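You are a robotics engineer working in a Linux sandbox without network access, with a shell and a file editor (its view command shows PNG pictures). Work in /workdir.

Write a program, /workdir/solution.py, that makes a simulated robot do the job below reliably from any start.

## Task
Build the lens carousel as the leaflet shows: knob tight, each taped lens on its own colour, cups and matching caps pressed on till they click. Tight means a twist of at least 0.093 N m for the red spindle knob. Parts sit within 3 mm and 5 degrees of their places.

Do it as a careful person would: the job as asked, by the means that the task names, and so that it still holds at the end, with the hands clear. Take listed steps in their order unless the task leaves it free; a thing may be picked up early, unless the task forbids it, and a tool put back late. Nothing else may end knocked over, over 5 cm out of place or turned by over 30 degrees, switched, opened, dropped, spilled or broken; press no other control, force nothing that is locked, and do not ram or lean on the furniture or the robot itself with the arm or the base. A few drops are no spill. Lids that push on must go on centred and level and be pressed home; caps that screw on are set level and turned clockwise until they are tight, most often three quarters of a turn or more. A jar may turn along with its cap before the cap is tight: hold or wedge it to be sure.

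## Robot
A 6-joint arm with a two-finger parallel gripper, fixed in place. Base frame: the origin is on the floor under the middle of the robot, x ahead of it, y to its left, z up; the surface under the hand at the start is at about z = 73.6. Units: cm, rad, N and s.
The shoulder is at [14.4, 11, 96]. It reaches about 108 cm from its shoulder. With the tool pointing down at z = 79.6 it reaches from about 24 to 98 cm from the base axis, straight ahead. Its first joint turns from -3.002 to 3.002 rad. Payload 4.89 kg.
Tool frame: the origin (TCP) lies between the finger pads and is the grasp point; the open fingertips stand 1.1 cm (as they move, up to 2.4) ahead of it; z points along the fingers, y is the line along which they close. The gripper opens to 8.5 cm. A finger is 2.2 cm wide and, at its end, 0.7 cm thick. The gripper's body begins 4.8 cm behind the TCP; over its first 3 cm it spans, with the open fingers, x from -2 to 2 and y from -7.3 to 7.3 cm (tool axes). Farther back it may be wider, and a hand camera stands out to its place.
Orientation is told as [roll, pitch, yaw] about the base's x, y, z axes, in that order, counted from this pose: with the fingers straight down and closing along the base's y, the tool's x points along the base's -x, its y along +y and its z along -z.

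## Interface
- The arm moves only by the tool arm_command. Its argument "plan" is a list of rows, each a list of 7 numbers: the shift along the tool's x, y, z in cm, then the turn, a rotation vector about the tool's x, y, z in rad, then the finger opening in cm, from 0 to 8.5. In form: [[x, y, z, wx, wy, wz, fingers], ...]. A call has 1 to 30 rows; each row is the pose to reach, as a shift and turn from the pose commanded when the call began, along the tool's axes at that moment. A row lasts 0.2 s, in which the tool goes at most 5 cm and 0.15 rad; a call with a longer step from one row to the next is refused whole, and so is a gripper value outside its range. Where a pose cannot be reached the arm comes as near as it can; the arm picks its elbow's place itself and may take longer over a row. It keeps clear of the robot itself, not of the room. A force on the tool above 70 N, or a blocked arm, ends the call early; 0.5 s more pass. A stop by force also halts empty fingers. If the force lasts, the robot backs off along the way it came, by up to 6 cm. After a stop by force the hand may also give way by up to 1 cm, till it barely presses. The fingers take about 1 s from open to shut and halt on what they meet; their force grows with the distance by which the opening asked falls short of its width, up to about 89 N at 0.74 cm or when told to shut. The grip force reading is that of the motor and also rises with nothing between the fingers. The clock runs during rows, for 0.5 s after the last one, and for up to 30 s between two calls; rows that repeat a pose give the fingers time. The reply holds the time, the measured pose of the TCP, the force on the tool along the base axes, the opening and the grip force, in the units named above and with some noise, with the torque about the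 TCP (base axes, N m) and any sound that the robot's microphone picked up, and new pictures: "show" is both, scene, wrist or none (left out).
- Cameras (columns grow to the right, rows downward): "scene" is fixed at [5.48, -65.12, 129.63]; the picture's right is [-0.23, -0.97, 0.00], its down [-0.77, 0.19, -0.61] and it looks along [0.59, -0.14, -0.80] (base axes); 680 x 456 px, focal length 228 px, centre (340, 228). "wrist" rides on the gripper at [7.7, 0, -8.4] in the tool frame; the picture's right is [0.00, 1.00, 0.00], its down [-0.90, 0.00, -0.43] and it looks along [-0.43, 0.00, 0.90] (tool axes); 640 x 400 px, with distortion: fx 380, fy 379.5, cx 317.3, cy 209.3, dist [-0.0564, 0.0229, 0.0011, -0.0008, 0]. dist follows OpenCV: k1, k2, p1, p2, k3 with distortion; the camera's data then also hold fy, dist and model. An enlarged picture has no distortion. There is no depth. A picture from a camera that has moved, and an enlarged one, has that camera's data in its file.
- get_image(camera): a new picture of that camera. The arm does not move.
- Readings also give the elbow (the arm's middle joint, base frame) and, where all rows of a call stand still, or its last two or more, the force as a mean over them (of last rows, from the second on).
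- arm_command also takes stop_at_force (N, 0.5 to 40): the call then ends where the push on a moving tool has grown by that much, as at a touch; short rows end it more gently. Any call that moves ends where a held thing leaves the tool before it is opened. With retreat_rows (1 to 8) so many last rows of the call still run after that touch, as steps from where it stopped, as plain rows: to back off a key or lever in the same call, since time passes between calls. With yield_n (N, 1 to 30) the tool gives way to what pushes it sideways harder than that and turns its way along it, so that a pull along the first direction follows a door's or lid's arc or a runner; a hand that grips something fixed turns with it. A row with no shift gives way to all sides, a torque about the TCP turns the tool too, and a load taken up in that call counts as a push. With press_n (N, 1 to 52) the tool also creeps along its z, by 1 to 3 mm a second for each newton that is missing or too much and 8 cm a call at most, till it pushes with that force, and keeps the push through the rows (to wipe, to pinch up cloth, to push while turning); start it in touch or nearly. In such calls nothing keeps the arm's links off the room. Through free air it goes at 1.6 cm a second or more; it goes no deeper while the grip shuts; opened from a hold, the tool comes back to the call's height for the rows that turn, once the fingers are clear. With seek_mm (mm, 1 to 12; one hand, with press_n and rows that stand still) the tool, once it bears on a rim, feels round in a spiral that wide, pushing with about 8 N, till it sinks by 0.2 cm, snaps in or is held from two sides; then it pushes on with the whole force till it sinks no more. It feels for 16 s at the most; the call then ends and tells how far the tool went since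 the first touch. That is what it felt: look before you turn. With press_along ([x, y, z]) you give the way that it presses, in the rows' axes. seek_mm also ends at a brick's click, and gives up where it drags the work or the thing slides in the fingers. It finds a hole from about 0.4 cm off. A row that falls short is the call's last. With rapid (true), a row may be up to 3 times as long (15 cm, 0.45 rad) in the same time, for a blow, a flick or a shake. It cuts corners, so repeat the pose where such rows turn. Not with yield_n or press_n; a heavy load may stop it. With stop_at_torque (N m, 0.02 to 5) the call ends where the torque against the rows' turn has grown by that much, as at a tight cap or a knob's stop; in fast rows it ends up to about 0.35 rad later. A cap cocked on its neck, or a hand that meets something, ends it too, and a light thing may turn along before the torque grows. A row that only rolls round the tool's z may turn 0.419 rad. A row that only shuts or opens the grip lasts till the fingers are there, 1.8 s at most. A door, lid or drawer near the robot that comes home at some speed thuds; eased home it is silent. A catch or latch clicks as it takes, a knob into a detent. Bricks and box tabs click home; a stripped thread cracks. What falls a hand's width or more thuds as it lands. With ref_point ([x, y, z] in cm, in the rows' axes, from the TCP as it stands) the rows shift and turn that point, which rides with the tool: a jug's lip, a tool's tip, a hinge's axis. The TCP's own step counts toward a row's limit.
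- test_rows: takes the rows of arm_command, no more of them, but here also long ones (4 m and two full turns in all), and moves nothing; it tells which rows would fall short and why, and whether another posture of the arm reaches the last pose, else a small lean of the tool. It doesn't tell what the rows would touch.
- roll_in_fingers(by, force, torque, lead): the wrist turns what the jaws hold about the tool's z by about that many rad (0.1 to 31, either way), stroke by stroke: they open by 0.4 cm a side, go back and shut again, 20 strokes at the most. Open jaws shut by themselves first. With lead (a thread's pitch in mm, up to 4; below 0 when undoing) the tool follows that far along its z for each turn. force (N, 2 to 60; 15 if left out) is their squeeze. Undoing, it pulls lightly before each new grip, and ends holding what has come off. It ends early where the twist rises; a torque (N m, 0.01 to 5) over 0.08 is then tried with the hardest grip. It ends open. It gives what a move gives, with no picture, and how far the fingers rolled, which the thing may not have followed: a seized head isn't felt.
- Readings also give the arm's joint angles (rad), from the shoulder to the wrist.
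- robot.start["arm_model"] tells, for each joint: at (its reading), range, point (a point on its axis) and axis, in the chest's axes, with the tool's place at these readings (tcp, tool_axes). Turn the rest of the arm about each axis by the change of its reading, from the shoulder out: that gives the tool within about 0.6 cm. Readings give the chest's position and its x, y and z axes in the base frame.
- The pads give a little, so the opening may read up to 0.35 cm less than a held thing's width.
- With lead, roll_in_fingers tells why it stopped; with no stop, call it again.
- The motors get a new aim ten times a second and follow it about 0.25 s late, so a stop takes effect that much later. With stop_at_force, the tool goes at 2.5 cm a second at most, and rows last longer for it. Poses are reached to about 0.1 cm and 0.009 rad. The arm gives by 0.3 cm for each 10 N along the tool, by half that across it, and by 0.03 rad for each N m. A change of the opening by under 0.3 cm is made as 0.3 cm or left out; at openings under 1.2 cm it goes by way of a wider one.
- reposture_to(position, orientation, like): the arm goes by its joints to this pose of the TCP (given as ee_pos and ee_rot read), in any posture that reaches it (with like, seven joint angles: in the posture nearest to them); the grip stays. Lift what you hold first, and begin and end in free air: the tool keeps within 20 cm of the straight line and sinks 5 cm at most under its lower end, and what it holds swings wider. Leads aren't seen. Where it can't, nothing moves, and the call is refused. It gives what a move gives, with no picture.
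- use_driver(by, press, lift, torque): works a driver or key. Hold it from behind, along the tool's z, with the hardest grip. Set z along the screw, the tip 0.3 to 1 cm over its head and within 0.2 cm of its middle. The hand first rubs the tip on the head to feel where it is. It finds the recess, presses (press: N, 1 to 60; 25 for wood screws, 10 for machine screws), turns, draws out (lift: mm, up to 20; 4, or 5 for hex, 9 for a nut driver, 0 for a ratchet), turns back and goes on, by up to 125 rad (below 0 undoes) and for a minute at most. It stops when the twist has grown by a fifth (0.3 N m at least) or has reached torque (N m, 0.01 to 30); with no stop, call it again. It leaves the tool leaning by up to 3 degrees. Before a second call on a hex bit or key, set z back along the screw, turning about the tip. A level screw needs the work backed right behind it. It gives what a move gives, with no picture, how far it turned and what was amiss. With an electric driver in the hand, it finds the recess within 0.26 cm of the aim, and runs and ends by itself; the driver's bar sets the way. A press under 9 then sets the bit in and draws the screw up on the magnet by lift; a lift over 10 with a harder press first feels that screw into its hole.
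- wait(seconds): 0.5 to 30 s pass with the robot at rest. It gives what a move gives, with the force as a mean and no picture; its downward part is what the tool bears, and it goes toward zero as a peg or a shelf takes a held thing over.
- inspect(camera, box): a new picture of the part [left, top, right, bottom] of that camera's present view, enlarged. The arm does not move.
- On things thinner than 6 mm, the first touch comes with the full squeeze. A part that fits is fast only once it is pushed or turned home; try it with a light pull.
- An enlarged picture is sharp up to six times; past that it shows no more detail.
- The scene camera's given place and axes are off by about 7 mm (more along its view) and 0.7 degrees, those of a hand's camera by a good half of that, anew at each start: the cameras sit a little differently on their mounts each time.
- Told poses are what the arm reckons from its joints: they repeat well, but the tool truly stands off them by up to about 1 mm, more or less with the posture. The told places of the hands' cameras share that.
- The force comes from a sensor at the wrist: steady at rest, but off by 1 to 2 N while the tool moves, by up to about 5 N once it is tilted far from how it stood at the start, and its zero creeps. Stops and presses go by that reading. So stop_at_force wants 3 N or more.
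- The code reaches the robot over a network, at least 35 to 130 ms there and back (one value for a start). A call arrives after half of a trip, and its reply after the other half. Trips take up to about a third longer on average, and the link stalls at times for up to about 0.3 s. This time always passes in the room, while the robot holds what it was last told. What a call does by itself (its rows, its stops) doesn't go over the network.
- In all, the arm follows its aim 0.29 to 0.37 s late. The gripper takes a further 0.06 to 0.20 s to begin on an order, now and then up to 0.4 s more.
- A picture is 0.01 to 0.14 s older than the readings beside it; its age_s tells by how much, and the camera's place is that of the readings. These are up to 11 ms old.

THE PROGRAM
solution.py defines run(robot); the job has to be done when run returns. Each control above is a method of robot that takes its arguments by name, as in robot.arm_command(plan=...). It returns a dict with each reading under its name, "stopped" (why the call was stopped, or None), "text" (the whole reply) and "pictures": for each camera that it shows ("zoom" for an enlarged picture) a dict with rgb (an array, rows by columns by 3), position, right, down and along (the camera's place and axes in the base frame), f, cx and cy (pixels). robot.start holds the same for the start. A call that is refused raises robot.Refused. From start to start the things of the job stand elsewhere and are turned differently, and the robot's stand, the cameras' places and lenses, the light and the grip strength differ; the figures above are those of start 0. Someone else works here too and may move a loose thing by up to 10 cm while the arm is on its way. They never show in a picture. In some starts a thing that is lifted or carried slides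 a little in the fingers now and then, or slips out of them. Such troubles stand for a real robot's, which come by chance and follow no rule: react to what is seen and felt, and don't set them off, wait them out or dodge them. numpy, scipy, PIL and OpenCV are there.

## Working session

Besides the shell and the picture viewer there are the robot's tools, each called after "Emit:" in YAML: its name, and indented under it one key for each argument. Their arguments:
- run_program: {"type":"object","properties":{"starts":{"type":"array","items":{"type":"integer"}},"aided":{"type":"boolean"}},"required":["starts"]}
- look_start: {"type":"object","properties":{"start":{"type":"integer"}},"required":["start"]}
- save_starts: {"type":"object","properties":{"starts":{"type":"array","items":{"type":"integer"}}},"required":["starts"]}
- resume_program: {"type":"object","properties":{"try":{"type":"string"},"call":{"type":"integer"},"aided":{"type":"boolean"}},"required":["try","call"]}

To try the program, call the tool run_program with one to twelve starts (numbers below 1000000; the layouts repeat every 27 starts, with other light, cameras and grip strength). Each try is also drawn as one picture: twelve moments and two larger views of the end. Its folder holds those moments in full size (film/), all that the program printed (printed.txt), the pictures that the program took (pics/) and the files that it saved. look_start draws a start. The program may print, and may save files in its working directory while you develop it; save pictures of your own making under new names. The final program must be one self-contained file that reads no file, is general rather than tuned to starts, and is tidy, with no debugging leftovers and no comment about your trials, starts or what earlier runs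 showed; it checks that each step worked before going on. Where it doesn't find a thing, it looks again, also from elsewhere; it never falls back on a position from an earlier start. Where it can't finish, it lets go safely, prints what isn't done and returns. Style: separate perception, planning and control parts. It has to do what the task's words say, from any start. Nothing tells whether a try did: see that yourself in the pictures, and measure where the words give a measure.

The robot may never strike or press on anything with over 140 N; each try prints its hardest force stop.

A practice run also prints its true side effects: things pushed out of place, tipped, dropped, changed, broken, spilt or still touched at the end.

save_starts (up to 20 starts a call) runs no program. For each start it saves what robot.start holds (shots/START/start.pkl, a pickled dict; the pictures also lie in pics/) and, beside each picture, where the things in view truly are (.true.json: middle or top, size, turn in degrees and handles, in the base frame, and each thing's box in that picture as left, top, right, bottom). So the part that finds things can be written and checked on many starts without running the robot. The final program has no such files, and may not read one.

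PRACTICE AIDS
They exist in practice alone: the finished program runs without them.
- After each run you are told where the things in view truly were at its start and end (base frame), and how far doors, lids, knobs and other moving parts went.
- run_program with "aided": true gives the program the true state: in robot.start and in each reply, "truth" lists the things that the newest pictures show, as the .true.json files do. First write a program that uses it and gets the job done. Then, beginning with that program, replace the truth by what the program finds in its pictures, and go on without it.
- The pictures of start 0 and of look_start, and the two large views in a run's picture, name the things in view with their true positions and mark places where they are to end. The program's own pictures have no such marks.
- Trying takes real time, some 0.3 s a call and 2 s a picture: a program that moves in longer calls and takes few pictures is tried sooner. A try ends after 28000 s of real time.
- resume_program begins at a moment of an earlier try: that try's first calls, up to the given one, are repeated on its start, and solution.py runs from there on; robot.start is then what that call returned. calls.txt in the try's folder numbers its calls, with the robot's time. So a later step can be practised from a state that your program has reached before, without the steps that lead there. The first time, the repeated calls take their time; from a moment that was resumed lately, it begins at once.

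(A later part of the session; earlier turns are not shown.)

```bash
cd /workdir && sed -n 290,550p src/t_job.py; cat runs/015_start0/log.txt; cat runs/015_start0/printed.txt
```

```text
            self.fit(Seat(CAP[c], lenses[c], LENS[c].height - 0.8, LENS[c].height, snaps=True))

    def persist(self, step):
        """Tries a step till it works, tidying up after each setback."""
        self.shunned = []
        for _ in range(5):
            try:
                return step()
            except Setback as setback:
                print(f"Trying again: {setback}.")
                self.recover()
        return step()

    def fit(self, seat):
        log("== fit", seat.shape.name, self.arm.reply["clock"])
        piece = self.persist(lambda: self.attempt(seat))
        self.bench.built.append(piece)
        self.to_do.remove(seat.shape)
        return piece

    def attempt(self, seat):
        arm, scout = self.arm, self.scout
        rise = self.headroom(seat) - seat.place[2]
        piece = self.loose_part(seat.shape)
        most_lean = self.most_lean(seat, rise)

        def plan():
            return plan_grasp(self.linkage, piece, self.bench.columns(piece), seat.place, rise, most_lean,
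                              self.shunned)

        if plan()[0] is None:
            self.shift_aside(piece)
            piece = self.bench.loose[-1]
        if seat.shape is PLATTER:
            scout.sight(seat, lambda: self.stance(plan()[0], seat.place, rise))
        self.pick(piece, plan)
        if seat.shape is not PLATTER:
            scout.sight(seat, lambda: self.stance(arm.hold, seat.place, rise))
        self.bring_over(seat.place, rise)
        if seat.shape is KNOB:
            self.screw_on(seat)
        else:
            self.push_home(seat)
        self.let_go()
        return self.check_fitted(seat)

    def loose_part(self, shape):
        for _ in range(2):
            pieces = [piece for piece in self.bench.loose if piece.shape is shape]
            if pieces:
                return min(pieces, key=lambda piece: apart(piece.place, self.bench.built[0].place))
            self.scout.search(self.to_do)
        raise Setback(f"the {shape.name} was not found")

    def headroom(self, seat):
        """The height from which a part goes straight down to its seat."""
        return max(p.top[2] for p in self.bench.built if apart(p.place, seat.place) < 1) + 1.2

    def most_lean(self, seat, rise):
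        """Low parts are held upright enough for a sure grip, as far as the seat allows."""
        if seat.shape is KNOB:
            return 0.0
        if seat.shape.height > 3:
            return 0.62
        columns = self.bench.columns()
        usable = (abs(lean) for lean in LEANS
                  if best_stance(self.linkage, planned_hold(seat.shape, lean), seat.place, columns, rise)[1])
        return max(next(usable, 0.0) + 0.1, 0.26)

    def stance(self, hold, place, rise):
        pose = hold and best_stance(self.linkage, hold, place, self.bench.columns(), rise, self.shunned)[1]
        if pose is None:
            raise Setback("there is no way to set the part down there")
        return pose

    def pick(self, piece, plan):
        """Looks closely at a part, takes it as plan() says and lifts it."""
        arm, scout, bench = self.arm, self.scout, self.bench
        arm.opening = FULL_OPEN
        for _ in range(3):
            hold, pose = plan()
            if hold is None:
                raise Setback(f"there is no way to take the {piece.shape.name}")
            scout.go_and_look(piece.top, pose.yaw, pose.lean)
            thought = piece.place
            scout.refresh(scout.picture(bench.built))
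            if apart(thought, piece.place) < 0.5:
                break
        place = scout.fix(piece)
        if place is None:
            bench.loose.remove(piece)
            raise Setback(f"the {piece.shape.name} is not where it was")
        piece.place = place
        hold, pose = plan()
        if hold is None:
            raise Setback(f"there is no way to take the {piece.shape.name}")
        log("grasp", pose.tcp, pose.yaw, pose.lean, self.linkage.posture(pose))
        arm.opening = piece.shape.width + FINGER_GAP
        drop = piece.shape.height - piece.shape.band_low + 1.2
        scout.travel(pose.shifted(max(drop, 7) * UP))
        blocked = arm.feel_down(arm.tcp[2] - pose.tcp[2] - drop, slow=0)
        if not blocked:
            arm.glide(pose.shifted(drop * UP))
            blocked = arm.feel_down(arm.tcp[2] - pose.tcp[2], slow=0.45)
        if blocked and arm.tcp[2] > pose.tcp[2] + 0.25:
            self.shunned.append(pose.yaw)
            raise Setback(f"the fingers met something on the way to the {piece.shape.name}")
        offset = (piece.place - arm.tcp) @ arm.axes
        arm.grip(piece.shape.width - SQUEEZE)
        if abs(arm.width - piece.shape.width + 0.1) > 0.35:
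            raise Setback(f"the fingers missed the {piece.shape.name}")
        arm.hold = replace(hold, offset=offset * [1, 0, 1])
        bench.loose.remove(piece)
        arm.glide(pose.shifted(2 * UP), 0.7)
        scout.check_hold()

    def bring_over(self, place, rise):
        """Carries the part to above a place, level, however it has slid in the fingers."""
        arm = self.arm
        self.scout.check_hold()
        pose = self.stance(arm.hold, place, rise)
        log("stance", pose.tcp, pose.yaw, pose.lean, self.linkage.posture(pose))
        self.scout.travel(pose.shifted(rise * UP))
        for _ in range(3):
            before = arm.hold
            self.scout.check_hold()
            if np.linalg.norm(arm.hold.offset - before.offset) < 0.1 and abs(arm.hold.lean - before.lean) < 0.015:
                break
            arm.glide(arm.hold.pose(place + rise * UP, pose.yaw), 1.0)
        arm.centre(place)

    def push_home(self, seat):
        """Lowers the part into its seat, feeling round where it catches, and snaps it in."""
        arm, home = self.arm, seat.place[2]
        start = seat.support.place[2] + seat.mouth + 0.3
        near = home + (0.4 if seat.snaps else 0.18)
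        arm.clicked = False
        offsets = [np.zeros(3), *(0.08 * heading(np.arange(4) * math.pi / 2 + arm.pose.yaw))]
        for offset in offsets:
            if arm.feel_down(arm.held.place[2] - start, slow=0.3):
                break
            arm.centre(seat.place + offset)
            arm.feel_down(0.75) or arm.feel_down(arm.held.place[2] - home + 0.5, slow=1.0)
            log("down", arm.held.place - seat.place, arm.load)
            if arm.press(lambda: arm.held.place[2] < max(near, start - 0.8), 12):
                if arm.held.place[2] > near:
                    arm.feel_down(arm.held.place[2] - home + 0.5, slow=1.0)
                arm.press(lambda: arm.held.place[2] < near, 12)
            entered = arm.held.place[2] < near
            if entered and seat.snaps:
                arm.press(lambda: arm.clicked, 55)
            log("end", arm.held.place - seat.place, arm.load, arm.clicked)
            arm.ease_off()
            if entered and (arm.clicked or not seat.snaps):
                return
            arm.glide(arm.pose.shifted((start - arm.held.place[2]) * UP), 0.5)
            self.scout.check_hold()
        self.shunned.append(arm.pose.yaw)
        raise Setback(f"the {seat.shape.name} did not go home")

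    def screw_on(self, seat):
        """Sets the knob on the thread, runs it down and tests that it is tight."""
        arm = self.arm
        mouth = seat.support.place[2] + seat.mouth
        arm.feel_down(arm.held.place[2] - mouth - 0.3, slow=0.3)
        arm.centre(seat.place)
        arm.feel_down(1.2, slow=1.2, limit=4)
        log("knob on", arm.held.place - seat.place)
        hold, arm.hold = arm.hold, None
        for _ in range(8):
            arm.note(self.robot.roll_in_fingers(by=20, force=15, torque=0.13, lead=KNOB_LEAD_MM))
            left = hold.piece(arm.tcp, arm.axes).place[2] - seat.place[2]
            log("rolled", left, arm.reply["stopped"], arm.reply.get("fingers rolled"), arm.width, arm.reply["joint angles"][6])
            if arm.reply["stopped"] or left < -0.3:
                break
        arm.grip(KNOB.width + FINGER_GAP)
        for _ in range(4):
            arm.glide(planned_hold(KNOB, 0).pose(seat.place, self.linkage.bearing(seat.place)))
            arm.grip(KNOB.width - SQUEEZE)
            if abs(arm.width - KNOB.width) > 0.4:
                break
            tight = arm.twist_test(KNOB_TWIST)
            log("twist", tight, arm.reply["moment"], wrap(arm.pose.yaw - self.linkage.bearing(seat.place)))
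            arm.grip(KNOB.width + FINGER_GAP)
            if tight:
                return
        raise Setback("the knob did not come tight")

    def let_go(self):
        arm = self.arm
        if arm.hold:
            width, arm.hold = arm.hold.shape.width, None
            arm.grip(width + FINGER_GAP)
        arm.glide(self.linkage.within_reach(arm.pose.shifted(4 * UP)), 1.5)

    def check_fitted(self, seat):
        piece, pose = Piece(seat.shape, seat.place), self.arm.pose
        self.bench.built.append(piece)
        self.scout.go_and_look(piece.top, pose.yaw, pose.lean)
        place = self.scout.fix(piece)
        self.bench.built.remove(piece)
        if place is None:
            raise Setback(f"the {seat.shape.name} is not in its place")
        self.bench.follow(seat.support, at_height(place, seat.support.place[2]))
        return Piece(seat.shape, place)

    def set_down(self):
        """Puts the held part on a free place of the table."""
        arm, bench = self.arm, self.bench
        reserved = [[*bench.built[0].top, PLATTER.radius + 1]] if arm.hold.shape is not PLATTER else []
        place = free_spot(self.linkage, arm.hold.shape, arm.tcp, bench.ground, np.vstack([bench.columns()] + reserved))
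        self.bring_over(place, 1.5)
        arm.feel_down(2.2, slow=1.4)
        bench.loose.append(Piece(arm.hold.shape, at_height(arm.held.place, bench.table)))
        self.let_go()

    def shift_aside(self, piece):
        log("shift aside", piece.shape.name)
        self.pick(piece, lambda: plan_grasp(self.linkage, piece, self.bench.columns(piece), shunned=self.shunned))
        self.set_down()

    def make_room(self):
        """Moves away the parts that the platter would cover or hem in."""
        def in_the_way():
            return [piece for piece in self.bench.loose if piece.shape is not PLATTER
                    and apart(piece.place, self.bench.built[0].place)
                    < PLATTER.radius + max(piece.shape.radius + 0.8, 3.6 * (piece.shape in CAP.values()))]

        def clear():
            while in_the_way():
                self.shift_aside(in_the_way()[0])

        self.persist(clear)

    def recover(self):
        """Frees the hand."""
        arm = self.arm
        if arm.hold:
            self.set_down()
        else:
            arm.grip(arm.width + FINGER_GAP)
            self.let_go()

    def withdraw(self):
        pose = self.arm.pose
        bearing = self.linkage.bearing(pose.tcp)
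        self.scout.travel(Pose(self.linkage.spot(bearing, 55, self.bench.table + SURVEY_HEIGHT), bearing, 0))


def run(robot):
    job = Job(robot)
    try:
        job.build()
        print("The carousel is built.")
    except (Setback, robot.Refused) as trouble:
        print(f"Stopped, as {trouble}. Not done: {', '.join(shape.name for shape in job.to_do)}.")
        job.recover()
    job.withdraw()
cal [0.14 0.30 -0.09] [-1.72 -3.24 -0.02] [32.00 -41.00 73.58] cup [0.70 0.69 0.63 0.64 0.69 0.65 0.69 0.68]
survey 15 [[platter 0.62] [green-do 0.77] [blue-dot 0.76] [yellow-d 0.74] [foot 0.57] [white-do 0.70] [cup 0.61] [cup 0.60] [cup 0.60] [glide ri 0.70] [cup 0.58] [green-ta 0.52] [blue-tap 0.51] [white-ta 0.52] [yellow-t 0.48] [knob 0.70] [collar 0.52]]
room 1402 2805
== fit glide ring 104.80
fix glide ring [68.18 -30.31 73.58] [-0.09 0.03 0.00] 0.73 1.00 @v000
grasp [68.18 -30.31 75.90] -0.61 0 [23.71 -0.65 -0.04]
hold [-0.05 0.01 0.07] 0.01 0.73 5.60 @v001
fix foot [41.56 -53.72 73.58] [-0.09 0.02 0.00] 0.59 1.00 @v002
hold [0.02 0.04 0.00] 0.00 0.72 5.60 @v003
stance [41.48 -53.66 77.54] -1.14 0.01 [28.78 -1.20 -0.05]
hold [-0.03 -0.01 -0.00] -0.00 0.68 5.60 @v004
down [0.03 -0.06 -0.01] [0.23 -1.21 0.81]
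end [0.03 -0.06 -0.01] [0.23 -1.21 0.81] False
fix glide ring [41.56 -53.72 75.18] [0.00 0.00 0.00] 0.79 1.00 @v005
== fit platter 164.20
fix glide ring [41.55 -53.73 75.18] [-0.01 -0.01 0.00] 0.80 1.00 @v006
fix platter [70.80 -53.55 73.58] [-0.11 0.01 0.00] 0.66 1.00 @v007
grasp [70.80 -53.55 77.58] -0.85 0 [8.50 -0.85 -0.00]
hold [0.01 0.05 0.01] -0.00 0.58 4.01 @v008
hold [-0.00 -0.00 0.01] -0.00 0.56 4.01 @v009
stance [41.53 -53.81 80.36] -1.14 -0.00 [27.88 -1.20 -0.05]
hold [0.02 -0.01 0.01] 0.00 0.62 4.01 @v010
down [0.04 0.02 0.02] [-0.74 0.03 0.85]
end [0.04 0.02 0.02] [-0.74 0.03 0.85] False
fix platter [41.59 -53.71 76.38] [0.04 0.02 0.00] 0.70 1.00 @v011
== fit collar 222.20
fix collar [39.89 -38.62 73.58] [-0.10 -0.01 0.00] 0.67 1.00 @v012
grasp [39.89 -38.62 76.19] -1.16 0 [41.87 -1.11 0.05]
hold [-0.10 0.02 0.19] 0.01 0.65 2.79 @v013
fix platter [41.59 -53.72 76.38] [-0.00 -0.01 0.00] 0.71 1.00 @v014
hold [-0.02 0.04 -0.00] 0.00 0.61 2.79 @v015
stance [41.47 -53.60 83.00] -1.14 0.01 [27.98 -1.20 -0.05]
hold [0.01 -0.03 -0.00] 0.00 0.60 2.79 @v016
down [0.02 -0.06 -0.17] [0.23 0.30 -0.08]
end [0.02 -0.06 -0.17] [0.23 0.30 -0.08] False
fix collar [41.59 -53.68 80.18] [-0.00 0.04 0.00] 0.70 1.00 @v017
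== fit knob 271.90
fix knob [48.88 -42.48 73.58] [-0.07 0.02 0.00] 0.62 1.00 @v018
grasp [48.88 -42.48 76.38] -2.04 0 [32.65 -1.00 1.03]
hold [-0.02 0.08 0.00] 0.00 0.76 3.19 @v019
fix collar [41.57 -53.69 80.18] [-0.01 -0.00 0.00] 0.71 1.00 @v020
hold [-0.06 -0.05 -0.00] -0.00 0.78 3.19 @v021
stance [41.52 -53.65 83.78] -1.14 -0.00 [27.44 -1.20 -0.05]
hold [0.02 -0.01 0.00] -0.00 0.69 3.19 @v022
knob on [0.00 -0.04 0.83]
rolled 0.67 None 18.33 4.77 2.57
rolled 0.53 None 15.71 4.77 2.57
rolled 0.61 the twist at the wrist rose to the torque asked for 3.63 4.67 -0.07
twist True [0.00 0.17 0.64] -0.22
fix knob [41.68 -53.78 80.98] [0.11 -0.09 0.00] 0.46 1.00 @v023
carousel [41.59 -53.75 76.38] 0.27 [[37.80 -59.15 77.58] [36.18 -49.96 77.58] [45.37 -48.34 77.58] [46.99 -57.53 77.58]] @v024
== fit cup 508.80
fix cup [32.02 -41.01 73.58] [-0.10 0.01 0.00] 0.67 1.00 @v025
grasp [32.02 -41.01 76.12] -1.32 0 [44.78 -1.29 0.03]
hold [0.09 0.03 -0.15] 0.00 0.67 5.47 @v026
fix white disc [37.88 -59.18 77.58] [0.08 -0.03 0.00] 0.76 0.78 @v027
hold [-0.00 0.03 0.01] 0.00 0.69 5.47 @v028
stance [37.85 -59.29 80.00] -1.39 0.01 [25.30 -1.28 0.11]
hold [0.03 -0.00 0.01] 0.00 0.69 5.47 @v029
down [0.01 -0.00 0.18] [0.64 0.07 1.99]
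end [0.11 -0.00 -0.01] [1.86 1.06 10.08] True
fix cup [37.97 -59.21 77.58] [0.09 -0.03 0.00] 0.71 1.00 @v030
== fit cup 558.30
fix cup [22.30 -51.04 73.58] [-0.15 0.05 0.00] 0.67 1.00 @v031
grasp [22.30 -51.04 76.12] -1.58 0 [39.62 -1.51 0.06]
hold [0.04 0.06 0.00] 0.00 0.64 5.47 @v032
fix yellow disc [36.09 -50.06 77.58] [-0.02 0.00 0.00] 0.77 1.00 @v033
hold [-0.02 -0.03 0.00] 0.00 0.63 5.47 @v034
stance [36.05 -50.04 80.11] -1.19 0.01 [34.33 -1.26 -0.08]
hold [-0.01 -0.02 -0.01] -0.00 0.65 5.47 @v035
down [0.04 -0.02 0.56] [-0.09 0.24 0.81]
end [-0.05 -0.03 -0.06] [-3.10 4.37 18.64] True
fix cup [36.10 -50.09 77.58] [0.01 -0.03 0.00] 0.70 1.00 @v036
== fit cup 626.80
fix cup [59.35 -34.40 73.58] [-0.10 0.04 0.00] 0.70 1.00 @v037
grasp [59.35 -34.40 76.12] -0.73 0 [29.49 -0.79 -0.06]
hold [0.04 0.01 0.01] 0.00 0.68 5.47 @v038
fix green disc [45.25 -48.19 77.58] [0.01 0.00 0.00] 0.77 1.00 @v039
hold [0.02 0.07 0.00] 0.01 0.72 5.47 @v040
stance [45.18 -48.22 80.15] -1.52 0.01 [30.57 -1.10 0.41]
hold [-0.04 -0.05 -0.01] -0.00 0.69 5.47 @v041
down [0.01 -0.03 0.13] [-0.53 0.08 2.49]
end [0.04 -0.04 -0.06] [0.16 1.03 16.40] True
fix cup [45.29 -48.21 77.58] [0.04 -0.02 0.00] 0.71 1.00 @v042
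== fit cup 695.90
fix cup [14.34 -66.44 73.58] [-0.16 -0.01 0.00] 0.66 1.00 @v043
grasp [14.34 -66.44 76.12] -1.45 0 [25.94 -1.65 -0.20]
hold [0.00 0.05 -0.00] 0.01 0.60 5.47 @v044
fix blue disc [47.07 -57.37 77.58] [-0.05 -0.01 0.00] 0.79 1.00 @v045
hold [0.03 -0.06 -0.00] 0.00 0.65 5.47 @v046
stance [47.09 -57.40 80.08] -1.11 0.01 [22.03 -1.14 -0.03]
hold [0.01 0.06 -0.00] 0.00 0.68 5.47 @v047
down [0.01 -0.01 0.18] [-0.28 0.56 1.88]
end [-0.02 -0.01 -0.05] [-2.36 0.80 13.82] True
fix cup [47.05 -57.39 77.58] [-0.02 -0.01 0.00] 0.73 1.00 @v048
== fit white-taped lens 752.20
moved blue-taped lens [32.27 -85.11 73.58] [32.24 -85.09 73.58] 0.57
fix white-taped lens [21.36 -72.52 73.58] [0.00 0.02 0.00] 0.60 0.98 @v049
grasp [21.36 -72.52 79.85] -1.52 0 [18.29 -1.54 -0.02]
hold [0.01 0.06 0.02] -0.00 0.53 5.07 @v050
fix cup [37.86 -59.14 77.58] [-0.02 -0.00 0.00] 0.68 1.00 @v051
hold [-0.01 -0.01 0.02] 0.00 0.61 5.07 @v052
stance [37.84 -59.21 84.87] -1.23 0.00 [24.39 -1.28 -0.04]
hold [0.01 0.03 0.01] 0.00 0.63 5.07 @v053
down [0.03 -0.02 0.02] [0.24 0.14 1.93]
end [0.03 -0.02 0.02] [0.24 0.14 1.93] False
fix white-taped lens [37.82 -59.16 78.58] [-0.03 -0.02 0.00] 0.61 0.77 @v054
== fit yellow-taped lens 805.10
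fix yellow-taped lens [52.89 -65.42 73.58] [-0.05 -0.01 0.00] 0.69 0.61 @v055
grasp [52.89 -65.42 77.36] -1.11 0 [12.13 -1.12 -0.01]
hold [0.05 0.04 0.01] 0.00 0.65 5.28 @v056
fix cup [36.13 -49.97 77.58] [0.01 0.02 0.00] 0.69 1.00 @v057
hold [0.01 0.02 0.01] 0.00 0.69 5.28 @v058
stance [36.08 -50.00 82.43] -1.19 0.01 [33.91 -1.26 -0.08]
hold [-0.01 -0.03 0.00] 0.00 0.64 5.28 @v059
down [-0.00 -0.03 0.04] [-0.27 0.08 2.00]
end [-0.00 -0.03 0.04] [-0.27 0.08 2.00] False
fix yellow-taped lens [36.11 -49.99 78.58] [-0.02 -0.03 0.00] 0.62 0.41 @v060
== fit green-taped lens 857.80
fix green-taped lens [25.83 -61.58 73.58] [0.01 0.02 0.00] 0.62 0.75 @v061
grasp [25.83 -61.58 79.03] -1.42 0 [27.94 -1.47 -0.05]
hold [-0.01 0.03 0.04] 0.00 0.57 5.68 @v062
fix cup [45.31 -48.24 77.58] [0.03 0.04 0.00] 0.71 1.00 @v063
hold [-0.00 -0.00 0.02] -0.00 0.64 5.68 @v064
stance [45.29 -48.25 84.06] -1.36 -0.00 [29.49 -1.10 0.25]
hold [-0.00 0.04 0.01] 0.00 0.64 5.68 @v065
down [0.01 -0.02 -0.00] [-0.61 -0.11 0.82]
end [0.01 -0.02 -0.00] [-0.61 -0.11 0.82] False
fix green-taped lens [45.32 -48.29 78.58] [0.01 -0.05 0.00] 0.62 0.69 @v066
== fit blue-taped lens 897.70
fix blue-taped lens [32.25 -85.14 73.58] [0.01 -0.04 0.00] 0.58 0.94 @v067
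grasp [32.25 -85.14 78.27] -1.43 0 [3.37 -1.42 0.01]
hold [0.09 0.04 0.03] 0.00 0.52 5.43 @v068
fix cup [47.07 -57.41 77.58] [0.08 0.06 0.00] 0.71 1.00 @v069
hold [-0.06 -0.01 0.02] -0.00 0.58 5.43 @v070
stance [47.09 -57.46 83.33] -0.64 0.00 [21.28 -1.14 -0.51]
hold [-0.02 0.00 -0.01] -0.00 0.59 5.43 @v071
down [0.02 0.01 0.02] [0.02 -1.14 2.49]
end [0.02 0.01 0.02] [0.02 -1.14 2.49] False
fix blue-taped lens [47.04 -57.44 78.58] [-0.03 -0.04 0.00] 0.65 0.58 @v072
== fit white-dotted cap 955.60
fix white-dotted cap [27.72 -78.27 73.58] [-0.05 -0.05 0.00] 0.81 1.00 @v073
grasp [27.72 -78.27 76.01] -1.46 0 [11.48 -1.47 -0.01]
hold [0.01 0.03 0.00] -0.00 0.74 4.41 @v074
fix white-taped lens [37.82 -59.19 78.58] [-0.05 -0.01 0.00] 0.63 0.78 @v075
hold [-0.07 -0.01 0.10] -0.01 0.76 4.41 @v076
stance [37.81 -59.21 87.60] -1.23 -0.02 [23.20 -1.28 -0.04]
hold [0.01 0.01 -0.00] 0.00 0.79 4.41 @v077
down [0.03 -0.01 0.08] [0.88 0.21 1.66]
end [0.06 -0.15 -0.11] [-0.49 -0.92 12.40] True
fix white-dotted cap [37.83 -59.13 85.08] [0.01 0.06 0.00] 0.69 1.00 @v078
== fit yellow-dotted cap 1005.20
fix yellow-dotted cap [6.97 -75.79 73.58] [-0.12 -0.05 0.00] 0.81 1.00 @v079
grasp [6.97 -75.79 75.94] -1.72 0 [16.98 -1.74 -0.02]
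hold [-0.05 0.04 0.20] -0.00 0.71 4.88 @v080
fix yellow-taped lens [36.15 -49.98 78.58] [-0.04 -0.04 0.00] 0.63 0.40 @v081
hold [0.08 -0.03 -0.16] 0.01 0.79 4.88 @v082
stance [36.12 -49.93 84.88] -1.19 0.01 [33.41 -1.26 -0.08]
hold [-0.03 0.05 -0.01] -0.01 0.79 4.88 @v083
down [-0.02 0.02 0.13] [0.33 0.87 1.33]
end [-0.02 0.07 -0.07] [-1.15 1.56 13.35] True
fix yellow-dotted cap [36.12 -49.94 82.48] [-0.03 0.04 0.00] 0.78 0.99 @v084
== fit green-dotted cap 1071.10
fix green-dotted cap [6.87 -60.84 73.58] [-0.12 -0.02 0.00] 0.82 1.00 @v085
grasp [6.87 -60.84 75.78] -1.71 0 [32.21 -1.78 -0.07]
hold [-0.02 0.02 0.13] -0.00 0.76 5.68 @v086
fix green-taped lens [45.37 -48.34 78.58] [0.07 -0.10 0.00] 0.61 0.63 @v087
hold [-0.04 0.01 -0.01] -0.00 0.82 5.68 @v088
stance [45.31 -48.31 86.69] -1.04 -0.00 [28.64 -1.10 -0.06]
hold [-0.01 0.03 -0.01] -0.00 0.80 5.68 @v089
down [0.02 -0.06 0.11] [-0.02 -0.23 0.97]
end [0.13 -0.04 -0.14] [0.28 1.50 18.87] True
fix green-dotted cap [45.40 -48.32 84.38] [0.03 0.03 0.00] 0.81 1.00 @v090
== fit blue-dotted cap 1128.50
fix blue-dotted cap [23.01 -86.89 73.58] [-0.05 -0.02 0.00] 0.80 1.00 @v091
grasp [23.01 -86.89 75.86] -1.53 0 [4.09 -1.53 0.01]
hold [-0.04 0.03 0.17] 0.00 0.72 5.24 @v092
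fix blue-taped lens [46.94 -57.53 78.58] [0.03 -0.01 0.00] 0.58 0.60 @v093
hold [-0.03 0.04 -0.08] -0.00 0.83 5.24 @v094
stance [46.86 -57.53 85.94] -1.11 -0.00 [20.67 -1.14 -0.03]
hold [0.07 -0.03 -0.00] 0.00 0.80 5.24 @v095
down [0.04 0.00 0.11] [-0.06 0.57 1.45]
end [0.11 -0.11 -0.10] [2.15 -0.83 12.08] True
fix blue-dotted cap [46.96 -57.55 83.58] [0.01 -0.02 0.00] 0.79 1.00 @v096
PRINT The carousel is built.
The carousel is built.
```

View /workdir/runs/015_start0/film.png

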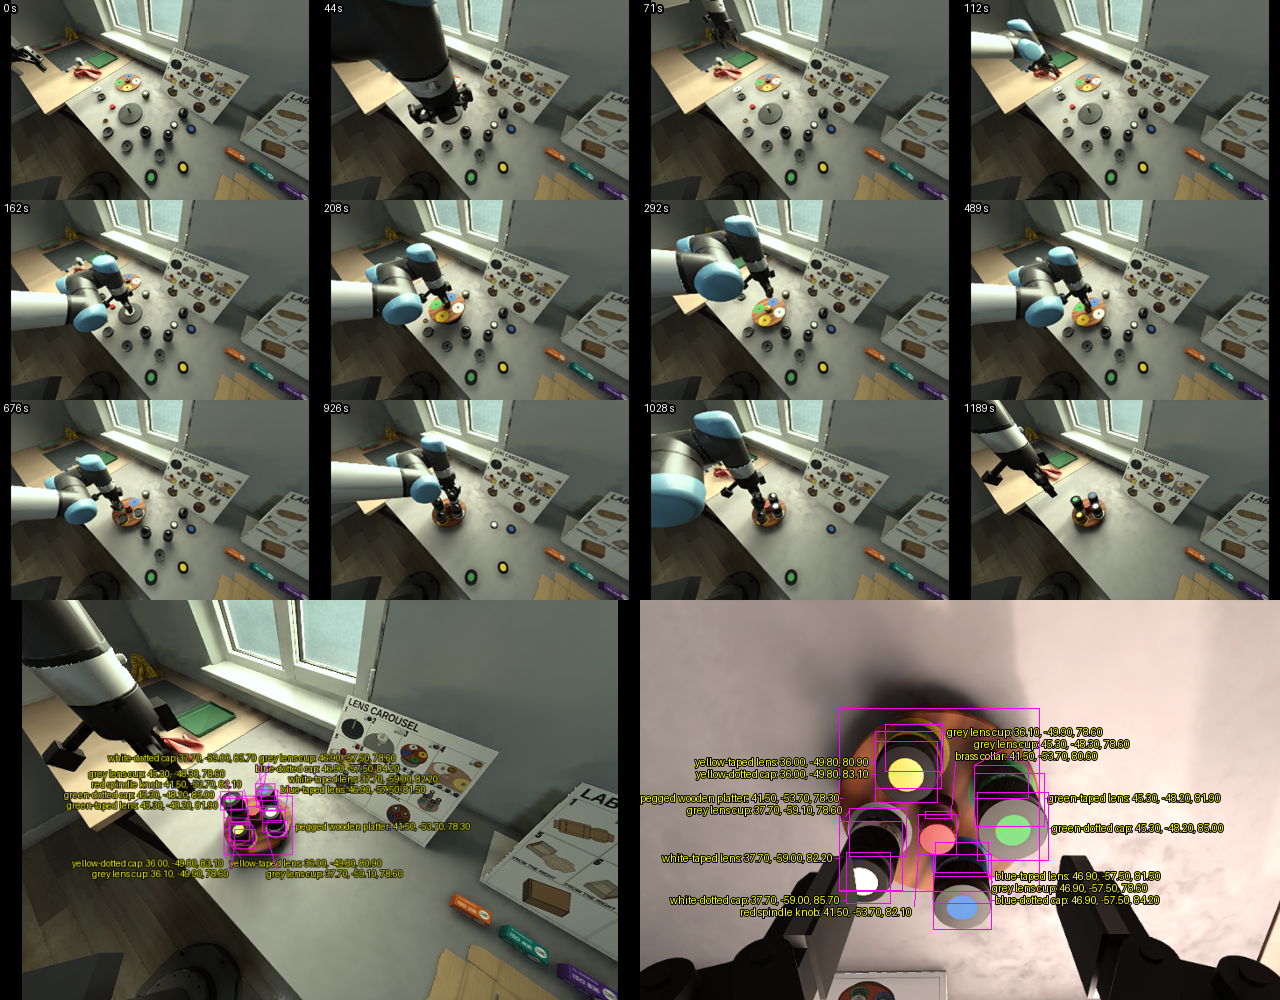

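```bash
cd /workdir && grep -n "roll_in" -A14 runs/015_start0/calls.txt | cut -c1-220 | head -50; cat mont.py
```

```text
202:202 382.6 s roll_in_fingers
203:203 451.9 s roll_in_fingers
204:204 488.9 s roll_in_fingers
205-205 490.1 s arm_command
206-206 491.4 s arm_command
207-207 493.3 s arm_command
208-208 494.7 s arm_command
209-209 495.9 s arm_command
210-210 497.0 s arm_command
211-211 498.2 s arm_command
212-212 499.3 s arm_command
213-213 500.4 s arm_command
214-214 501.6 s arm_command
215-215 503.1 s arm_command
216-216 504.7 s arm_command
217-217 506.4 s arm_command
218-218 506.6 s inspect
import sys, cv2, numpy as np
def mont(files, out, cols=2, scale=1.0):
    ims=[cv2.imread(f) if isinstance(f,str) else f for f in files]
    h=max(i.shape[0] for i in ims); w=max(i.shape[1] for i in ims)
    ims=[cv2.copyMakeBorder(i,0,h-i.shape[0],0,w-i.shape[1],cv2.BORDER_CONSTANT) for i in ims]
    while len(ims)%cols: ims.append(np.zeros_like(ims[0]))
    M=np.vstack([np.hstack(ims[i:i+cols]) for i in range(0,len(ims),cols)])
    if scale!=1: M=cv2.resize(M,None,fx=scale,fy=scale,interpolation=cv2.INTER_AREA)
    cv2.imwrite(out,M)
if __name__=='__main__':
    mont(sys.argv[4:],sys.argv[1],int(sys.argv[2]),float(sys.argv[3]))
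```

Emit:
run_program:
  starts: [1,2,3,4,5,6]

```text
start 1: the program ran to its end; ended at 1228 s after 631 calls; force stops 0; side effects: none; picture: runs/016_start1/film.png
truly, at the start (base frame, cm): iron carousel foot middle [73.7, -35.9, 77.4], turned -124.0 degrees; nylon glide ring middle [78.7, -9.9, 73.8], turned 68.0 degrees; pegged wooden platter middle [94.9, -21.6, 75.1], turned -163.0 degrees; brass collar middle [68.8, -1.4, 73.6], turned -139.0 degrees; blue-taped lens middle [64.5, -48.7, 76.1], turned -59.0 degrees; green-taped lens middle [34.5, -65.3, 76.5], turned -139.0 degrees; yellow-taped lens middle [86.3, -41.2, 75.6], turned -17.0 degrees; white-taped lens middle [73.4, -52.0, 76.9], turned -121.0 degrees; red spindle knob middle [77.6, 3.4, 74.2], turned 105.0 degrees; grey lens cup middle [65.3, -9.4, 74.3], turned 52.0 degrees; blue-dotted cap middle [60.4, -71.5, 73.8], turned -43.0 degrees; grey lens cup middle [54.8, -29.7, 74.3], turned 157.0 degrees; green-dotted cap middle [34.8, -52.4, 73.8], turned -5.0 degrees; grey lens cup middle [62.4, -21.3, 74.3], turned -125.0 degrees; yellow-dotted cap middle [53.1, -48.4, 73.8], turned 33.0 degrees; grey lens cup middle [46.6, -64.8, 74.3], turned -75.0 degrees
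truly, at the end (base frame, cm): pegged wooden platter middle [73.6, -35.9, 77.9], turned 164.0 degrees; brass collar middle [73.6, -35.9, 80.2], turned 175.0 degrees; blue-taped lens middle [79.4, -32.6, 81.1], turned 37.0 degrees; green-taped lens middle [70.3, -30.0, 81.5], turned -99.0 degrees; yellow-taped lens middle [67.7, -39.1, 80.6], turned 15.0 degrees; white-taped lens middle [76.8, -41.7, 81.9], turned -115.0 degrees; red spindle knob middle [73.6, -35.9, 81.7], turned 53.0 degrees; grey lens cup middle [70.4, -30.1, 78.3], turned 35.0 degrees; blue-dotted cap middle [79.4, -32.6, 83.8], turned -14.0 degrees; grey lens cup middle [67.8, -39.1, 78.3], turned -161.0 degrees; green-dotted cap middle [70.3, -30.0, 84.6], turned 31.0 degrees; grey lens cup middle [76.8, -41.6, 78.3], turned -137.0 degrees; yellow-dotted cap middle [67.7, -39.1, 82.7], turned 65.0 degrees; grey lens cup middle [79.3, -32.6, 78.3], turned -24.0 degrees; white-dotted cap middle [76.8, -41.7, 85.3], turned 42.0 degrees
The carousel is built.

start 2: the program ran to its end; ended at 1160 s after 628 calls; force stops 0; side effects: none; picture: runs/016_start2/film.png
truly, at the start (base frame, cm): iron carousel foot middle [55.1, -36.9, 77.4], turned -122.0 degrees; nylon glide ring middle [58.2, -2.1, 73.8], turned 62.0 degrees; pegged wooden platter middle [79.2, -23.2, 75.1], turned 114.0 degrees; brass collar middle [53.8, -9.2, 73.6], turned 55.0 degrees; blue-taped lens middle [42.3, -58.0, 76.1], turned 153.0 degrees; green-taped lens middle [30.1, -76.0, 76.5], turned 176.0 degrees; yellow-taped lens middle [71.7, -42.7, 75.6], turned -15.0 degrees; white-taped lens middle [63.6, -52.4, 76.9], turned 83.0 degrees; red spindle knob middle [60.5, -17.0, 74.2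], turned 14.0 degrees; grey lens cup middle [52.1, -15.5, 74.3], turned -123.0 degrees; blue-dotted cap middle [32.6, -64.9, 73.8], turned 119.0 degrees; grey lens cup middle [42.9, -45.1, 74.3], turned -82.0 degrees; green-dotted cap middle [21.1, -59.6, 73.8], turned 130.0 degrees; grey lens cup middle [42.6, -28.2, 74.3], turned 161.0 degrees; yellow-dotted cap middle [49.9, -68.6, 73.8], turned 45.0 degrees; grey lens cup middle [34.2, -52.8, 74.3], turned 95.0 degrees
truly, at the end (base frame, cm): iron carousel foot middle [55.1, -36.8, 77.4], turned -138.0 degrees; pegged wooden platter middle [55.1, -36.8, 77.9], turned 83.0 degrees; brass collar middle [55.1, -36.8, 80.2], turned 71.0 degrees; blue-taped lens middle [59.2, -42.0, 81.1], turned 173.0 degrees; green-taped lens middle [60.4, -32.7, 81.5], turned -116.0 degrees; yellow-taped lens middle [51.0, -31.5, 80.6], turned -26.0 degrees; white-taped lens middle [49.8, -40.8, 81.9], turned 82.0 degrees; red spindle knob middle [55.1, -36.8, 81.7], turned -12.0 degrees; grey lens cup middle [60.3, -32.8, 78.3], turned -90.0 degrees; blue-dotted cap middle [59.2, -42.0, 83.8], turned 149.0 degrees; grey lens cup middle [49.8, -40.8, 78.3], turned -67.0 degrees; green-dotted cap middle [60.4, -32.7, 84.6], turned 175.0 degrees; grey lens cup middle [51.0, -31.6, 78.3], turned 163.0 degrees; yellow-dotted cap middle [51.0, -31.5, 82.7], turned 58.0 degrees; grey lens cup middle [59.1, -42.0, 78.3], turned 119.0 degrees; white-dotted cap middle [49.8, -40.8, 85.3], turned -63.0 degrees
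The carousel is built.

start 3: the program ran to its end; ended at 590 s after 278 calls; force stops 0; side effects: none; picture: runs/016_start3/film.png
truly, at the start (base frame, cm): iron carousel foot middle [54.2, -42.6, 77.4], turned -129.0 degrees; nylon glide ring middle [63.8, 0.3, 73.8], turned -49.0 degrees; pegged wooden platter middle [78.6, -25.5, 75.1], turned -48.0 degrees; brass collar middle [54.5, -28.1, 73.6], turned 87.0 degrees; blue-taped lens middle [33.6, -47.2, 76.1], turned 2.0 degrees; green-taped lens middle [38.4, -59.7, 76.5], turned -28.0 degrees; yellow-taped lens middle [66.4, -48.4, 75.6], turned 62.0 degrees; white-taped lens middle [25.3, -81.2, 76.9], turned -123.0 degrees; red spindle knob middle [67.3, -36.6, 74.2], turned -54.0 degrees; grey lens cup middle [48.3, -22.3, 74.3], turned -53.0 degrees; blue-dotted cap middle [30.2, -66.9, 73.8], turned 168.0 degrees; grey lens cup middle [35.8, -37.0, 74.3], turned -68.0 degrees; green-dotted cap middle [24.9, -52.1, 73.8], turned -37.0 degrees; grey lens cup middle [53.5, -62.0, 74.3], turned -25.0 degrees; yellow-dotted cap middle [17.4, -69.5, 73.8], turned 90.0 degrees; grey lens cup middle [45.1, -51.8, 74.3], turned -92.0 degrees
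truly, at the end (base frame, cm): pegged wooden platter middle [54.2, -42.6, 77.9], turned -69.0 degrees; brass collar middle [54.2, -42.5, 80.2], turned 100.0 degrees; blue-taped lens middle [33.6, -47.2, 76.1], turned 2.0 degrees; green-taped lens middle [38.4, -59.7, 76.5], turned -28.0 degrees; yellow-taped lens middle [67.0, -10.8, 75.6], turned 90.0 degrees; white-taped lens middle [25.3, -81.2, 76.9], turned -123.0 degrees; red spindle knob middle [54.2, -42.6, 81.7], turned -114.0 degrees; grey lens cup middle [48.3, -22.3, 74.3], turned -53.0 degrees; blue-dotted cap middle [30.2, -66.9, 73.8], turned 168.0 degrees; grey lens cup middle [35.8, -37.0, 74.3], turned -68.0 degrees; green-dotted cap middle [24.9, -52.1, 73.8], turned -37.0 degrees; grey lens cup middle [53.5, -62.0, 74.3], turned -25.0 degrees; yellow-dotted cap middle [17.4, -69.5, 73.8], turned 90.0 degrees; grey lens cup middle [59.5, -19.9, 74.3], turned -42.0 degrees; white-dotted cap middle [43.8, -71.1, 73.8], turned -104.0 degrees
Stopped, as the carousel was not found. Not done: cup, cup, cup, cup, white-taped lens, yellow-taped lens, green-taped lens, blue-taped lens, white-dotted cap, yellow-dotted cap, green-dotted cap, blue-dotted cap.

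start 4: the program ran to its end; ended at 1813 s after 1071 calls; force stops 0; side effects: none; picture: runs/016_start4/film.png
truly, at the start (base frame, cm): iron carousel foot middle [58.5, -51.1, 78.0], turned 48.0 degrees; nylon glide ring middle [66.2, -10.1, 74.4], turned -75.0 degrees; pegged wooden platter middle [75.1, -32.2, 75.7], turned 79.0 degrees; brass collar middle [53.3, -15.6, 74.2], turned -54.0 degrees; blue-taped lens middle [35.0, -46.9, 76.7], turned -115.0 degrees; green-taped lens middle [13.6, -64.0, 77.1], turned 128.0 degrees; yellow-taped lens middle [36.8, -57.5, 76.1], turned -51.0 degrees; white-taped lens middle [45.9, -67.1, 77.4], turned 20.0 degrees; red spindle knob middle [40.9, -36.2, 74.8], turned 151.0 degrees; grey lens cup middle [48.6, -20.3, 74.8], turned 42.0 degrees; blue-dotted cap middle [20.2, -73.7, 74.4], turned -69.0 degrees; grey lens cup middle [53.4, -35.4, 74.8], turned 131.0 degrees; green-dotted cap middle [13.9, -48.3, 74.4], turned -133.0 degrees; grey lens cup middle [45.0, -43.7, 74.8], turned 161.0 degrees; yellow-dotted cap middle [24.8, -40.2, 74.4], turned 116.0 degrees; grey lens cup middle [33.2, -65.6, 74.8], turned 99.0 degrees
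truly, at the end (base frame, cm): pegged wooden platter middle [58.5, -51.1, 78.5], turned 58.0 degrees; blue-taped lens middle [35.0, -46.9, 76.7], turned -115.0 degrees; green-taped lens middle [6.1, -63.0, 76.7], turned 86.0 degrees; yellow-taped lens middle [57.0, -44.7, 81.2], turned -58.0 degrees; white-taped lens middle [52.1, -52.6, 82.5], turned 30.0 degrees; red spindle knob middle [58.5, -51.1, 82.3], turned 163.0 degrees; grey lens cup middle [60.0, -57.5, 78.9], turned 25.0 degrees; blue-dotted cap middle [20.2, -73.7, 74.4], turned -69.0 degrees; grey lens cup middle [57.0, -44.7, 78.9], turned 125.0 degrees; green-dotted cap middle [13.9, -48.3, 74.4], turned -133.0 degrees; grey lens cup middle [52.0, -52.6, 78.9], turned 176.0 degrees; yellow-dotted cap middle [24.8, -40.2, 74.4], turned 116.0 degrees; grey lens cup middle [64.9, -49.6, 78.9], turned 144.0 degrees; white-dotted cap middle [26.4, -54.4, 74.4], turned -51.0 degrees
Trying again: the green-taped lens is not in the fingers.
Trying again: the green-taped lens was not found.
Trying again: the green-taped lens was not found.
Trying again: the green-taped lens was not found.
Trying again: the green-taped lens was not found.
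Stopped, as the green-taped lens was not found. Not done: green-taped lens, blue-taped lens, white-dotted cap, yellow-dotted cap, green-dotted cap, blue-dotted cap.

start 5: the program ran to its end; ended at 1066 s after 580 calls; force stops 0; side effects: none; picture: runs/016_start5/film.png
truly, at the start (base frame, cm): iron carousel foot middle [61.2, -42.4, 78.8], turned -97.0 degrees; nylon glide ring middle [61.9, -13.9, 75.2], turned -174.0 degrees; pegged wooden platter middle [78.4, -22.0, 76.5], turned 52.0 degrees; brass collar middle [50.5, -33.0, 75.0], turned 13.0 degrees; blue-taped lens middle [45.9, -53.5, 77.5], turned -138.0 degrees; green-taped lens middle [11.5, -54.0, 77.9], turned 124.0 degrees; yellow-taped lens middle [19.2, -62.9, 76.9], turned 87.0 degrees; white-taped lens middle [26.0, -50.6, 78.2], turned -43.0 degrees; red spindle knob middle [50.4, -14.8, 75.6], turned 21.0 degrees; grey lens cup middle [55.1, -20.8, 75.6], turned 109.0 degrees; blue-dotted cap middle [32.3, -63.7, 75.1], turned -106.0 degrees; grey lens cup middle [68.6, -6.0, 75.6], turned -122.0 degrees; green-dotted cap middle [40.6, -28.1, 75.1], turned 121.0 degrees; grey lens cup middle [32.4, -33.0, 75.6], turned -168.0 degrees; yellow-dotted cap middle [20.8, -43.3, 75.1], turned -140.0 degrees; grey lens cup middle [35.3, -43.7, 75.6], turned -122.0 degrees
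truly, at the end (base frame, cm): pegged wooden platter middle [61.2, -42.3, 79.3], turned 14.0 degrees; blue-taped lens middle [57.7, -48.0, 82.5], turned 169.0 degrees; green-taped lens middle [66.9, -45.8, 82.9], turned 180.0 degrees; yellow-taped lens middle [64.6, -36.7, 81.9], turned -175.0 degrees; white-taped lens middle [55.6, -38.9, 83.2], turned -4.0 degrees; red spindle knob middle [61.2, -42.3, 83.1], turned -10.0 degrees; grey lens cup middle [55.6, -38.9, 79.6], turned 101.0 degrees; blue-dotted cap middle [57.7, -48.0, 85.2], turned -82.0 degrees; grey lens cup middle [57.8, -48.0, 79.6], turned 172.0 degrees; green-dotted cap middle [66.9, -45.8, 86.0], turned 132.0 degrees; grey lens cup middle [66.9, -45.7, 79.6], turned -145.0 degrees; yellow-dotted cap middle [64.6, -36.7, 84.1], turned -120.0 degrees; grey lens cup middle [64.6, -36.7, 79.6], turned -126.0 degrees; white-dotted cap middle [55.6, -38.9, 86.7], turned -18.0 degrees
The carousel is built.

start 6: the program ran to its end; ended at 1382 s after 778 calls; force stops 0; side effects: none; picture: runs/016_start6/film.png
truly, at the start (base frame, cm): iron carousel foot middle [75.9, -45.2, 78.0], turned -125.0 degrees; nylon glide ring middle [67.0, -10.6, 74.4], turned -161.0 degrees; pegged wooden platter middle [82.2, -21.6, 75.7], turned -123.0 degrees; brass collar middle [69.7, -31.3, 74.2], turned -71.0 degrees; blue-taped lens middle [32.3, -63.6, 76.7], turned 32.0 degrees; green-taped lens middle [47.1, -59.4, 77.1], turned 73.0 degrees; yellow-taped lens middle [51.0, -68.0, 76.2], turned 49.0 degrees; white-taped lens middle [62.9, -55.6, 77.5], turned -2.0 degrees; red spindle knob middle [59.5, -30.4, 74.8], turned -35.0 degrees; grey lens cup middle [37.5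, -51.3, 74.9], turned -77.0 degrees; blue-dotted cap middle [46.6, -77.2, 74.4], turned -36.0 degrees; grey lens cup middle [46.9, -34.3, 74.9], turned 169.0 degrees; green-dotted cap middle [41.1, -83.6, 74.4], turned -23.0 degrees; grey lens cup middle [63.0, -38.7, 74.9], turned 49.0 degrees; yellow-dotted cap middle [58.8, -71.1, 74.4], turned 18.0 degrees; grey lens cup middle [50.2, -44.8, 74.9], turned -46.0 degrees
truly, at the end (base frame, cm): pegged wooden platter middle [75.8, -45.2, 78.5], turned -152.0 degrees; brass collar middle [75.8, -45.2, 80.8], turned -87.0 degrees; blue-taped lens middle [77.7, -38.8, 81.7], turned -4.0 degrees; green-taped lens middle [69.5, -43.3, 82.1], turned 94.0 degrees; yellow-taped lens middle [73.9, -51.6, 81.2], turned 7.0 degrees; white-taped lens middle [82.2, -47.2, 82.5], turned 10.0 degrees; red spindle knob middle [75.8, -45.2, 82.3], turned -50.0 degrees; grey lens cup middle [77.8, -38.9, 78.9], turned -74.0 degrees; blue-dotted cap middle [77.7, -38.8, 84.4], turned -2.0 degrees; grey lens cup middle [69.5, -43.3, 78.9], turned -176.0 degrees; green-dotted cap middle [69.5, -43.3, 85.2], turned 14.0 degrees; grey lens cup middle [82.2, -47.1, 78.9], turned 54.0 degrees; yellow-dotted cap middle [73.9, -51.6, 83.3], turned 44.0 degrees; grey lens cup middle [73.9, -51.5, 78.9], turned -62.0 degrees; white-dotted cap middle [82.2, -47.2, 85.9], turned 171.0 degrees
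Trying again: the fingers missed the platter.
Trying again: the platter is not where it was.
Trying again: the blue-taped lens is not in the fingers.
The carousel is built.
```

```bash
cd /workdir && echo "--3"; tail -22 runs/016_start3/log.txt | cut -c1-200; echo "--4"; grep -n -A25 "fit green-taped" runs/016_start4/log.txt | cut -c1-260; echo "--6"; grep -B8 -A8 PRINT runs/016_start6/log.txt | cut -c1-220
```

```text
--3
down [0.02 -0.01 -0.08] [0.19 0.60 0.52]
end [0.02 -0.01 -0.08] [0.19 0.60 0.52] False
fix collar [54.13 -42.51 79.84] [-0.03 0.00 0.00] 0.66 1.00 @v025
== fit knob 341.50
fix knob [67.30 -36.55 73.24] [0.04 0.04 0.00] 0.70 1.00 @v026
grasp [67.30 -36.55 76.03] 0.09 0 [21.46 -0.73 -0.82]
hold [0.00 0.03 -0.00] -0.00 0.73 3.20 @v027
fix collar [54.12 -42.47 79.84] [-0.00 0.04 0.00] 0.69 1.00 @v028
hold [0.05 -0.03 0.00] -0.00 0.79 3.20 @v029
stance [54.20 -42.56 83.40] -0.88 -0.00 [27.53 -0.93 -0.05]
hold [-0.05 -0.01 0.03] 0.00 0.68 3.20 @v030
knob on [0.01 0.01 0.84]
rolled 0.54 None 18.33 4.77 2.56
rolled 0.31 None 15.71 4.77 2.57
rolled 0.33 the twist at the wrist rose to the torque asked for 3.18 4.77 -0.10
twist True [-0.04 -0.06 0.33] -0.19
fix knob [54.19 -42.48 80.64] [0.06 -0.01 0.00] 0.66 1.00 @v031
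carousel [54.21 -42.49 76.04] 0.32 None @v032
carousel [54.16 -42.53 76.04] 0.43 None @v033
carousel [54.18 -42.43 76.04] 0.39 None @v034
carousel [54.12 -42.46 76.04] 0.43 None @v035
PRINT Stopped, as the carousel was not found. Not done: cup, cup, cup, cup, white-taped lens, yellow-taped lens, green-taped lens, blue-taped lens, white-dotted cap, yellow-dotted cap, green-dotted ca
--4
120:== fit green-taped lens 903.40
121-fix green-taped lens [13.55 -64.01 73.81] [0.08 0.04 0.00] 0.63 0.87 @v061
122-grasp [13.55 -64.01 79.26] -1.61 0 [28.14 -1.66 -0.05]
123-hold [-0.03 -0.00 -0.01] -0.00 0.61 5.68 @v062
124-PRINT Trying again: the green-taped lens is not in the fingers.
125-survey 28 [[blue-dot 0.79] [green-do 0.78] [yellow-d 0.75] [white-do 0.76] [blue-tap 0.53]]
126-survey 28 [[green-do 0.78] [blue-dot 0.79] [yellow-d 0.76] [white-do 0.76] [blue-tap 0.53]]
127-PRINT Trying again: the green-taped lens was not found.
128-survey 28 [[green-do 0.78] [blue-dot 0.79] [yellow-d 0.75] [white-do 0.76] [blue-tap 0.53]]
129-survey 28 [[green-do 0.78] [blue-dot 0.79] [yellow-d 0.76] [white-do 0.76] [blue-tap 0.53]]
130-PRINT Trying again: the green-taped lens was not found.
131-survey 28 [[green-do 0.78] [blue-dot 0.79] [yellow-d 0.75] [white-do 0.76] [blue-tap 0.54]]
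132-survey 28 [[green-do 0.78] [blue-dot 0.79] [yellow-d 0.75] [white-do 0.76] [blue-tap 0.53]]
133-PRINT Trying again: the green-taped lens was not found.
134-survey 28 [[green-do 0.78] [blue-dot 0.78] [yellow-d 0.75] [white-do 0.76] [blue-tap 0.53]]
135-survey 28 [[green-do 0.78] [blue-dot 0.78] [yellow-d 0.76] [white-do 0.75] [blue-tap 0.53]]
136-PRINT Trying again: the green-taped lens was not found.
137-survey 28 [[green-do 0.78] [blue-dot 0.78] [yellow-d 0.76] [white-do 0.75] [blue-tap 0.53]]
138-survey 28 [[green-do 0.78] [blue-dot 0.79] [yellow-d 0.75] [white-do 0.75] [blue-tap 0.53]]
139-PRINT Stopped, as the green-taped lens was not found. Not done: green-taped lens, blue-taped lens, white-dotted cap, yellow-dotted cap, green-dotted cap, blue-dotted cap.
--6
hold [0.03 0.03 0.01] 0.00 0.77 5.48 @v004
down [0.05 -0.04 -0.18] [0.72 0.28 -0.01]
end [0.05 -0.04 -0.18] [0.72 0.28 -0.01] False
fix glide ring [75.84 -45.20 75.45] [-0.01 -0.01 0.00] 0.79 0.89 @v005
== fit platter 169.00
fix glide ring [75.83 -45.19 75.45] [-0.02 0.01 0.00] 0.80 0.90 @v006
fix platter [82.18 -21.58 73.85] [-0.03 0.09 0.00] 0.72 1.00 @v007
grasp [82.18 -21.58 77.86] -0.43 0 [13.39 -0.45 -0.01]
PRINT Trying again: the fingers missed the platter.
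fix glide ring [75.86 -45.21 75.45] [0.03 -0.02 0.00] 0.80 0.89 @v008
fix platter [82.77 -20.97 73.85] [0.59 0.61 0.00] 0.06 0.68 @v009
PRINT Trying again: the platter is not where it was.
survey 16 [[platter 0.63] [green-do 0.76] [yellow-d 0.77] [blue-dot 0.74] [white-do 0.73] [cup 0.58] [cup 0.57] [cup 0.56] [cup 0.55] [green-ta 0.52] [white-ta 0.54] [yellow-t 0.48] [knob 0.70] [blue-tap 0.46] [collar 0.
fix glide ring [75.83 -45.21 75.45] [-0.03 -0.00 0.00] 0.79 0.89 @v010
fix platter [76.82 -16.86 73.85] [-0.11 0.11 0.00] 0.71 1.00 @v011
grasp [76.82 -16.86 77.86] -0.39 0 [19.84 -0.42 -0.03]
hold [0.01 -0.05 0.01] 0.00 0.69 3.93 @v012
hold [-0.01 0.00 0.01] -0.00 0.68 3.93 @v013
stance [75.83 -45.14 80.67] -0.73 -0.00 [9.10 -0.74 -0.00]
hold [-0.04 0.02 -0.01] -0.00 0.64 3.93 @v014
--
hold [0.02 0.01 -0.00] -0.00 0.67 5.65 @v069
down [0.03 -0.02 0.05] [0.37 -0.07 0.34]
end [0.03 -0.02 0.05] [0.37 -0.07 0.34] False
fix green-taped lens [69.51 -43.32 78.85] [0.04 -0.06 0.00] 0.61 0.90 @v070
== fit blue-taped lens 1014.70
fix blue-taped lens [32.30 -63.58 73.85] [0.04 -0.02 0.00] 0.64 0.89 @v071
grasp [32.30 -63.58 78.55] -1.34 0 [23.84 -1.37 -0.04]
hold [0.08 -0.01 0.01] 0.01 0.65 5.48 @v072
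PRINT Trying again: the blue-taped lens is not in the fingers.
survey 14 [[green-do 0.77] [yellow-d 0.77] [blue-dot 0.73] [white-do 0.71] [blue-tap 0.48]]
fix blue-taped lens [46.64 -56.31 73.85] [0.05 0.07 0.00] 0.58 0.85 @v073
grasp [46.64 -56.31 78.55] -1.10 0 [23.18 -1.14 -0.04]
hold [0.04 -0.01 -0.01] 0.01 0.56 5.44 @v074
fix cup [77.68 -38.85 77.85] [-0.07 0.10 0.00] 0.73 0.68 @v075
hold [0.04 -0.02 0.01] 0.00 0.60 5.44 @v076
stance [77.70 -38.91 83.54] -1.75 0.01 [10.32 -0.66 1.09]
hold [-0.04 0.01 -0.00] -0.00 0.59 5.44 @v077
--
hold [0.05 -0.04 0.01] 0.00 0.78 5.21 @v098
fix blue-taped lens [77.83 -38.92 78.85] [0.06 0.02 0.00] 0.59 0.91 @v099
hold [-0.05 -0.03 0.00] -0.00 0.82 5.21 @v100
stance [77.83 -38.83 86.15] -0.65 -0.00 [9.70 -0.66 -0.01]
hold [-0.01 0.02 0.00] 0.00 0.79 5.21 @v101
down [0.05 -0.02 0.14] [-0.52 0.25 0.98]
end [0.08 0.04 -0.09] [-0.07 1.95 28.08] True
fix blue-dotted cap [77.70 -38.83 83.85] [-0.12 0.09 0.00] 0.76 1.00 @v102
PRINT The carousel is built.
```

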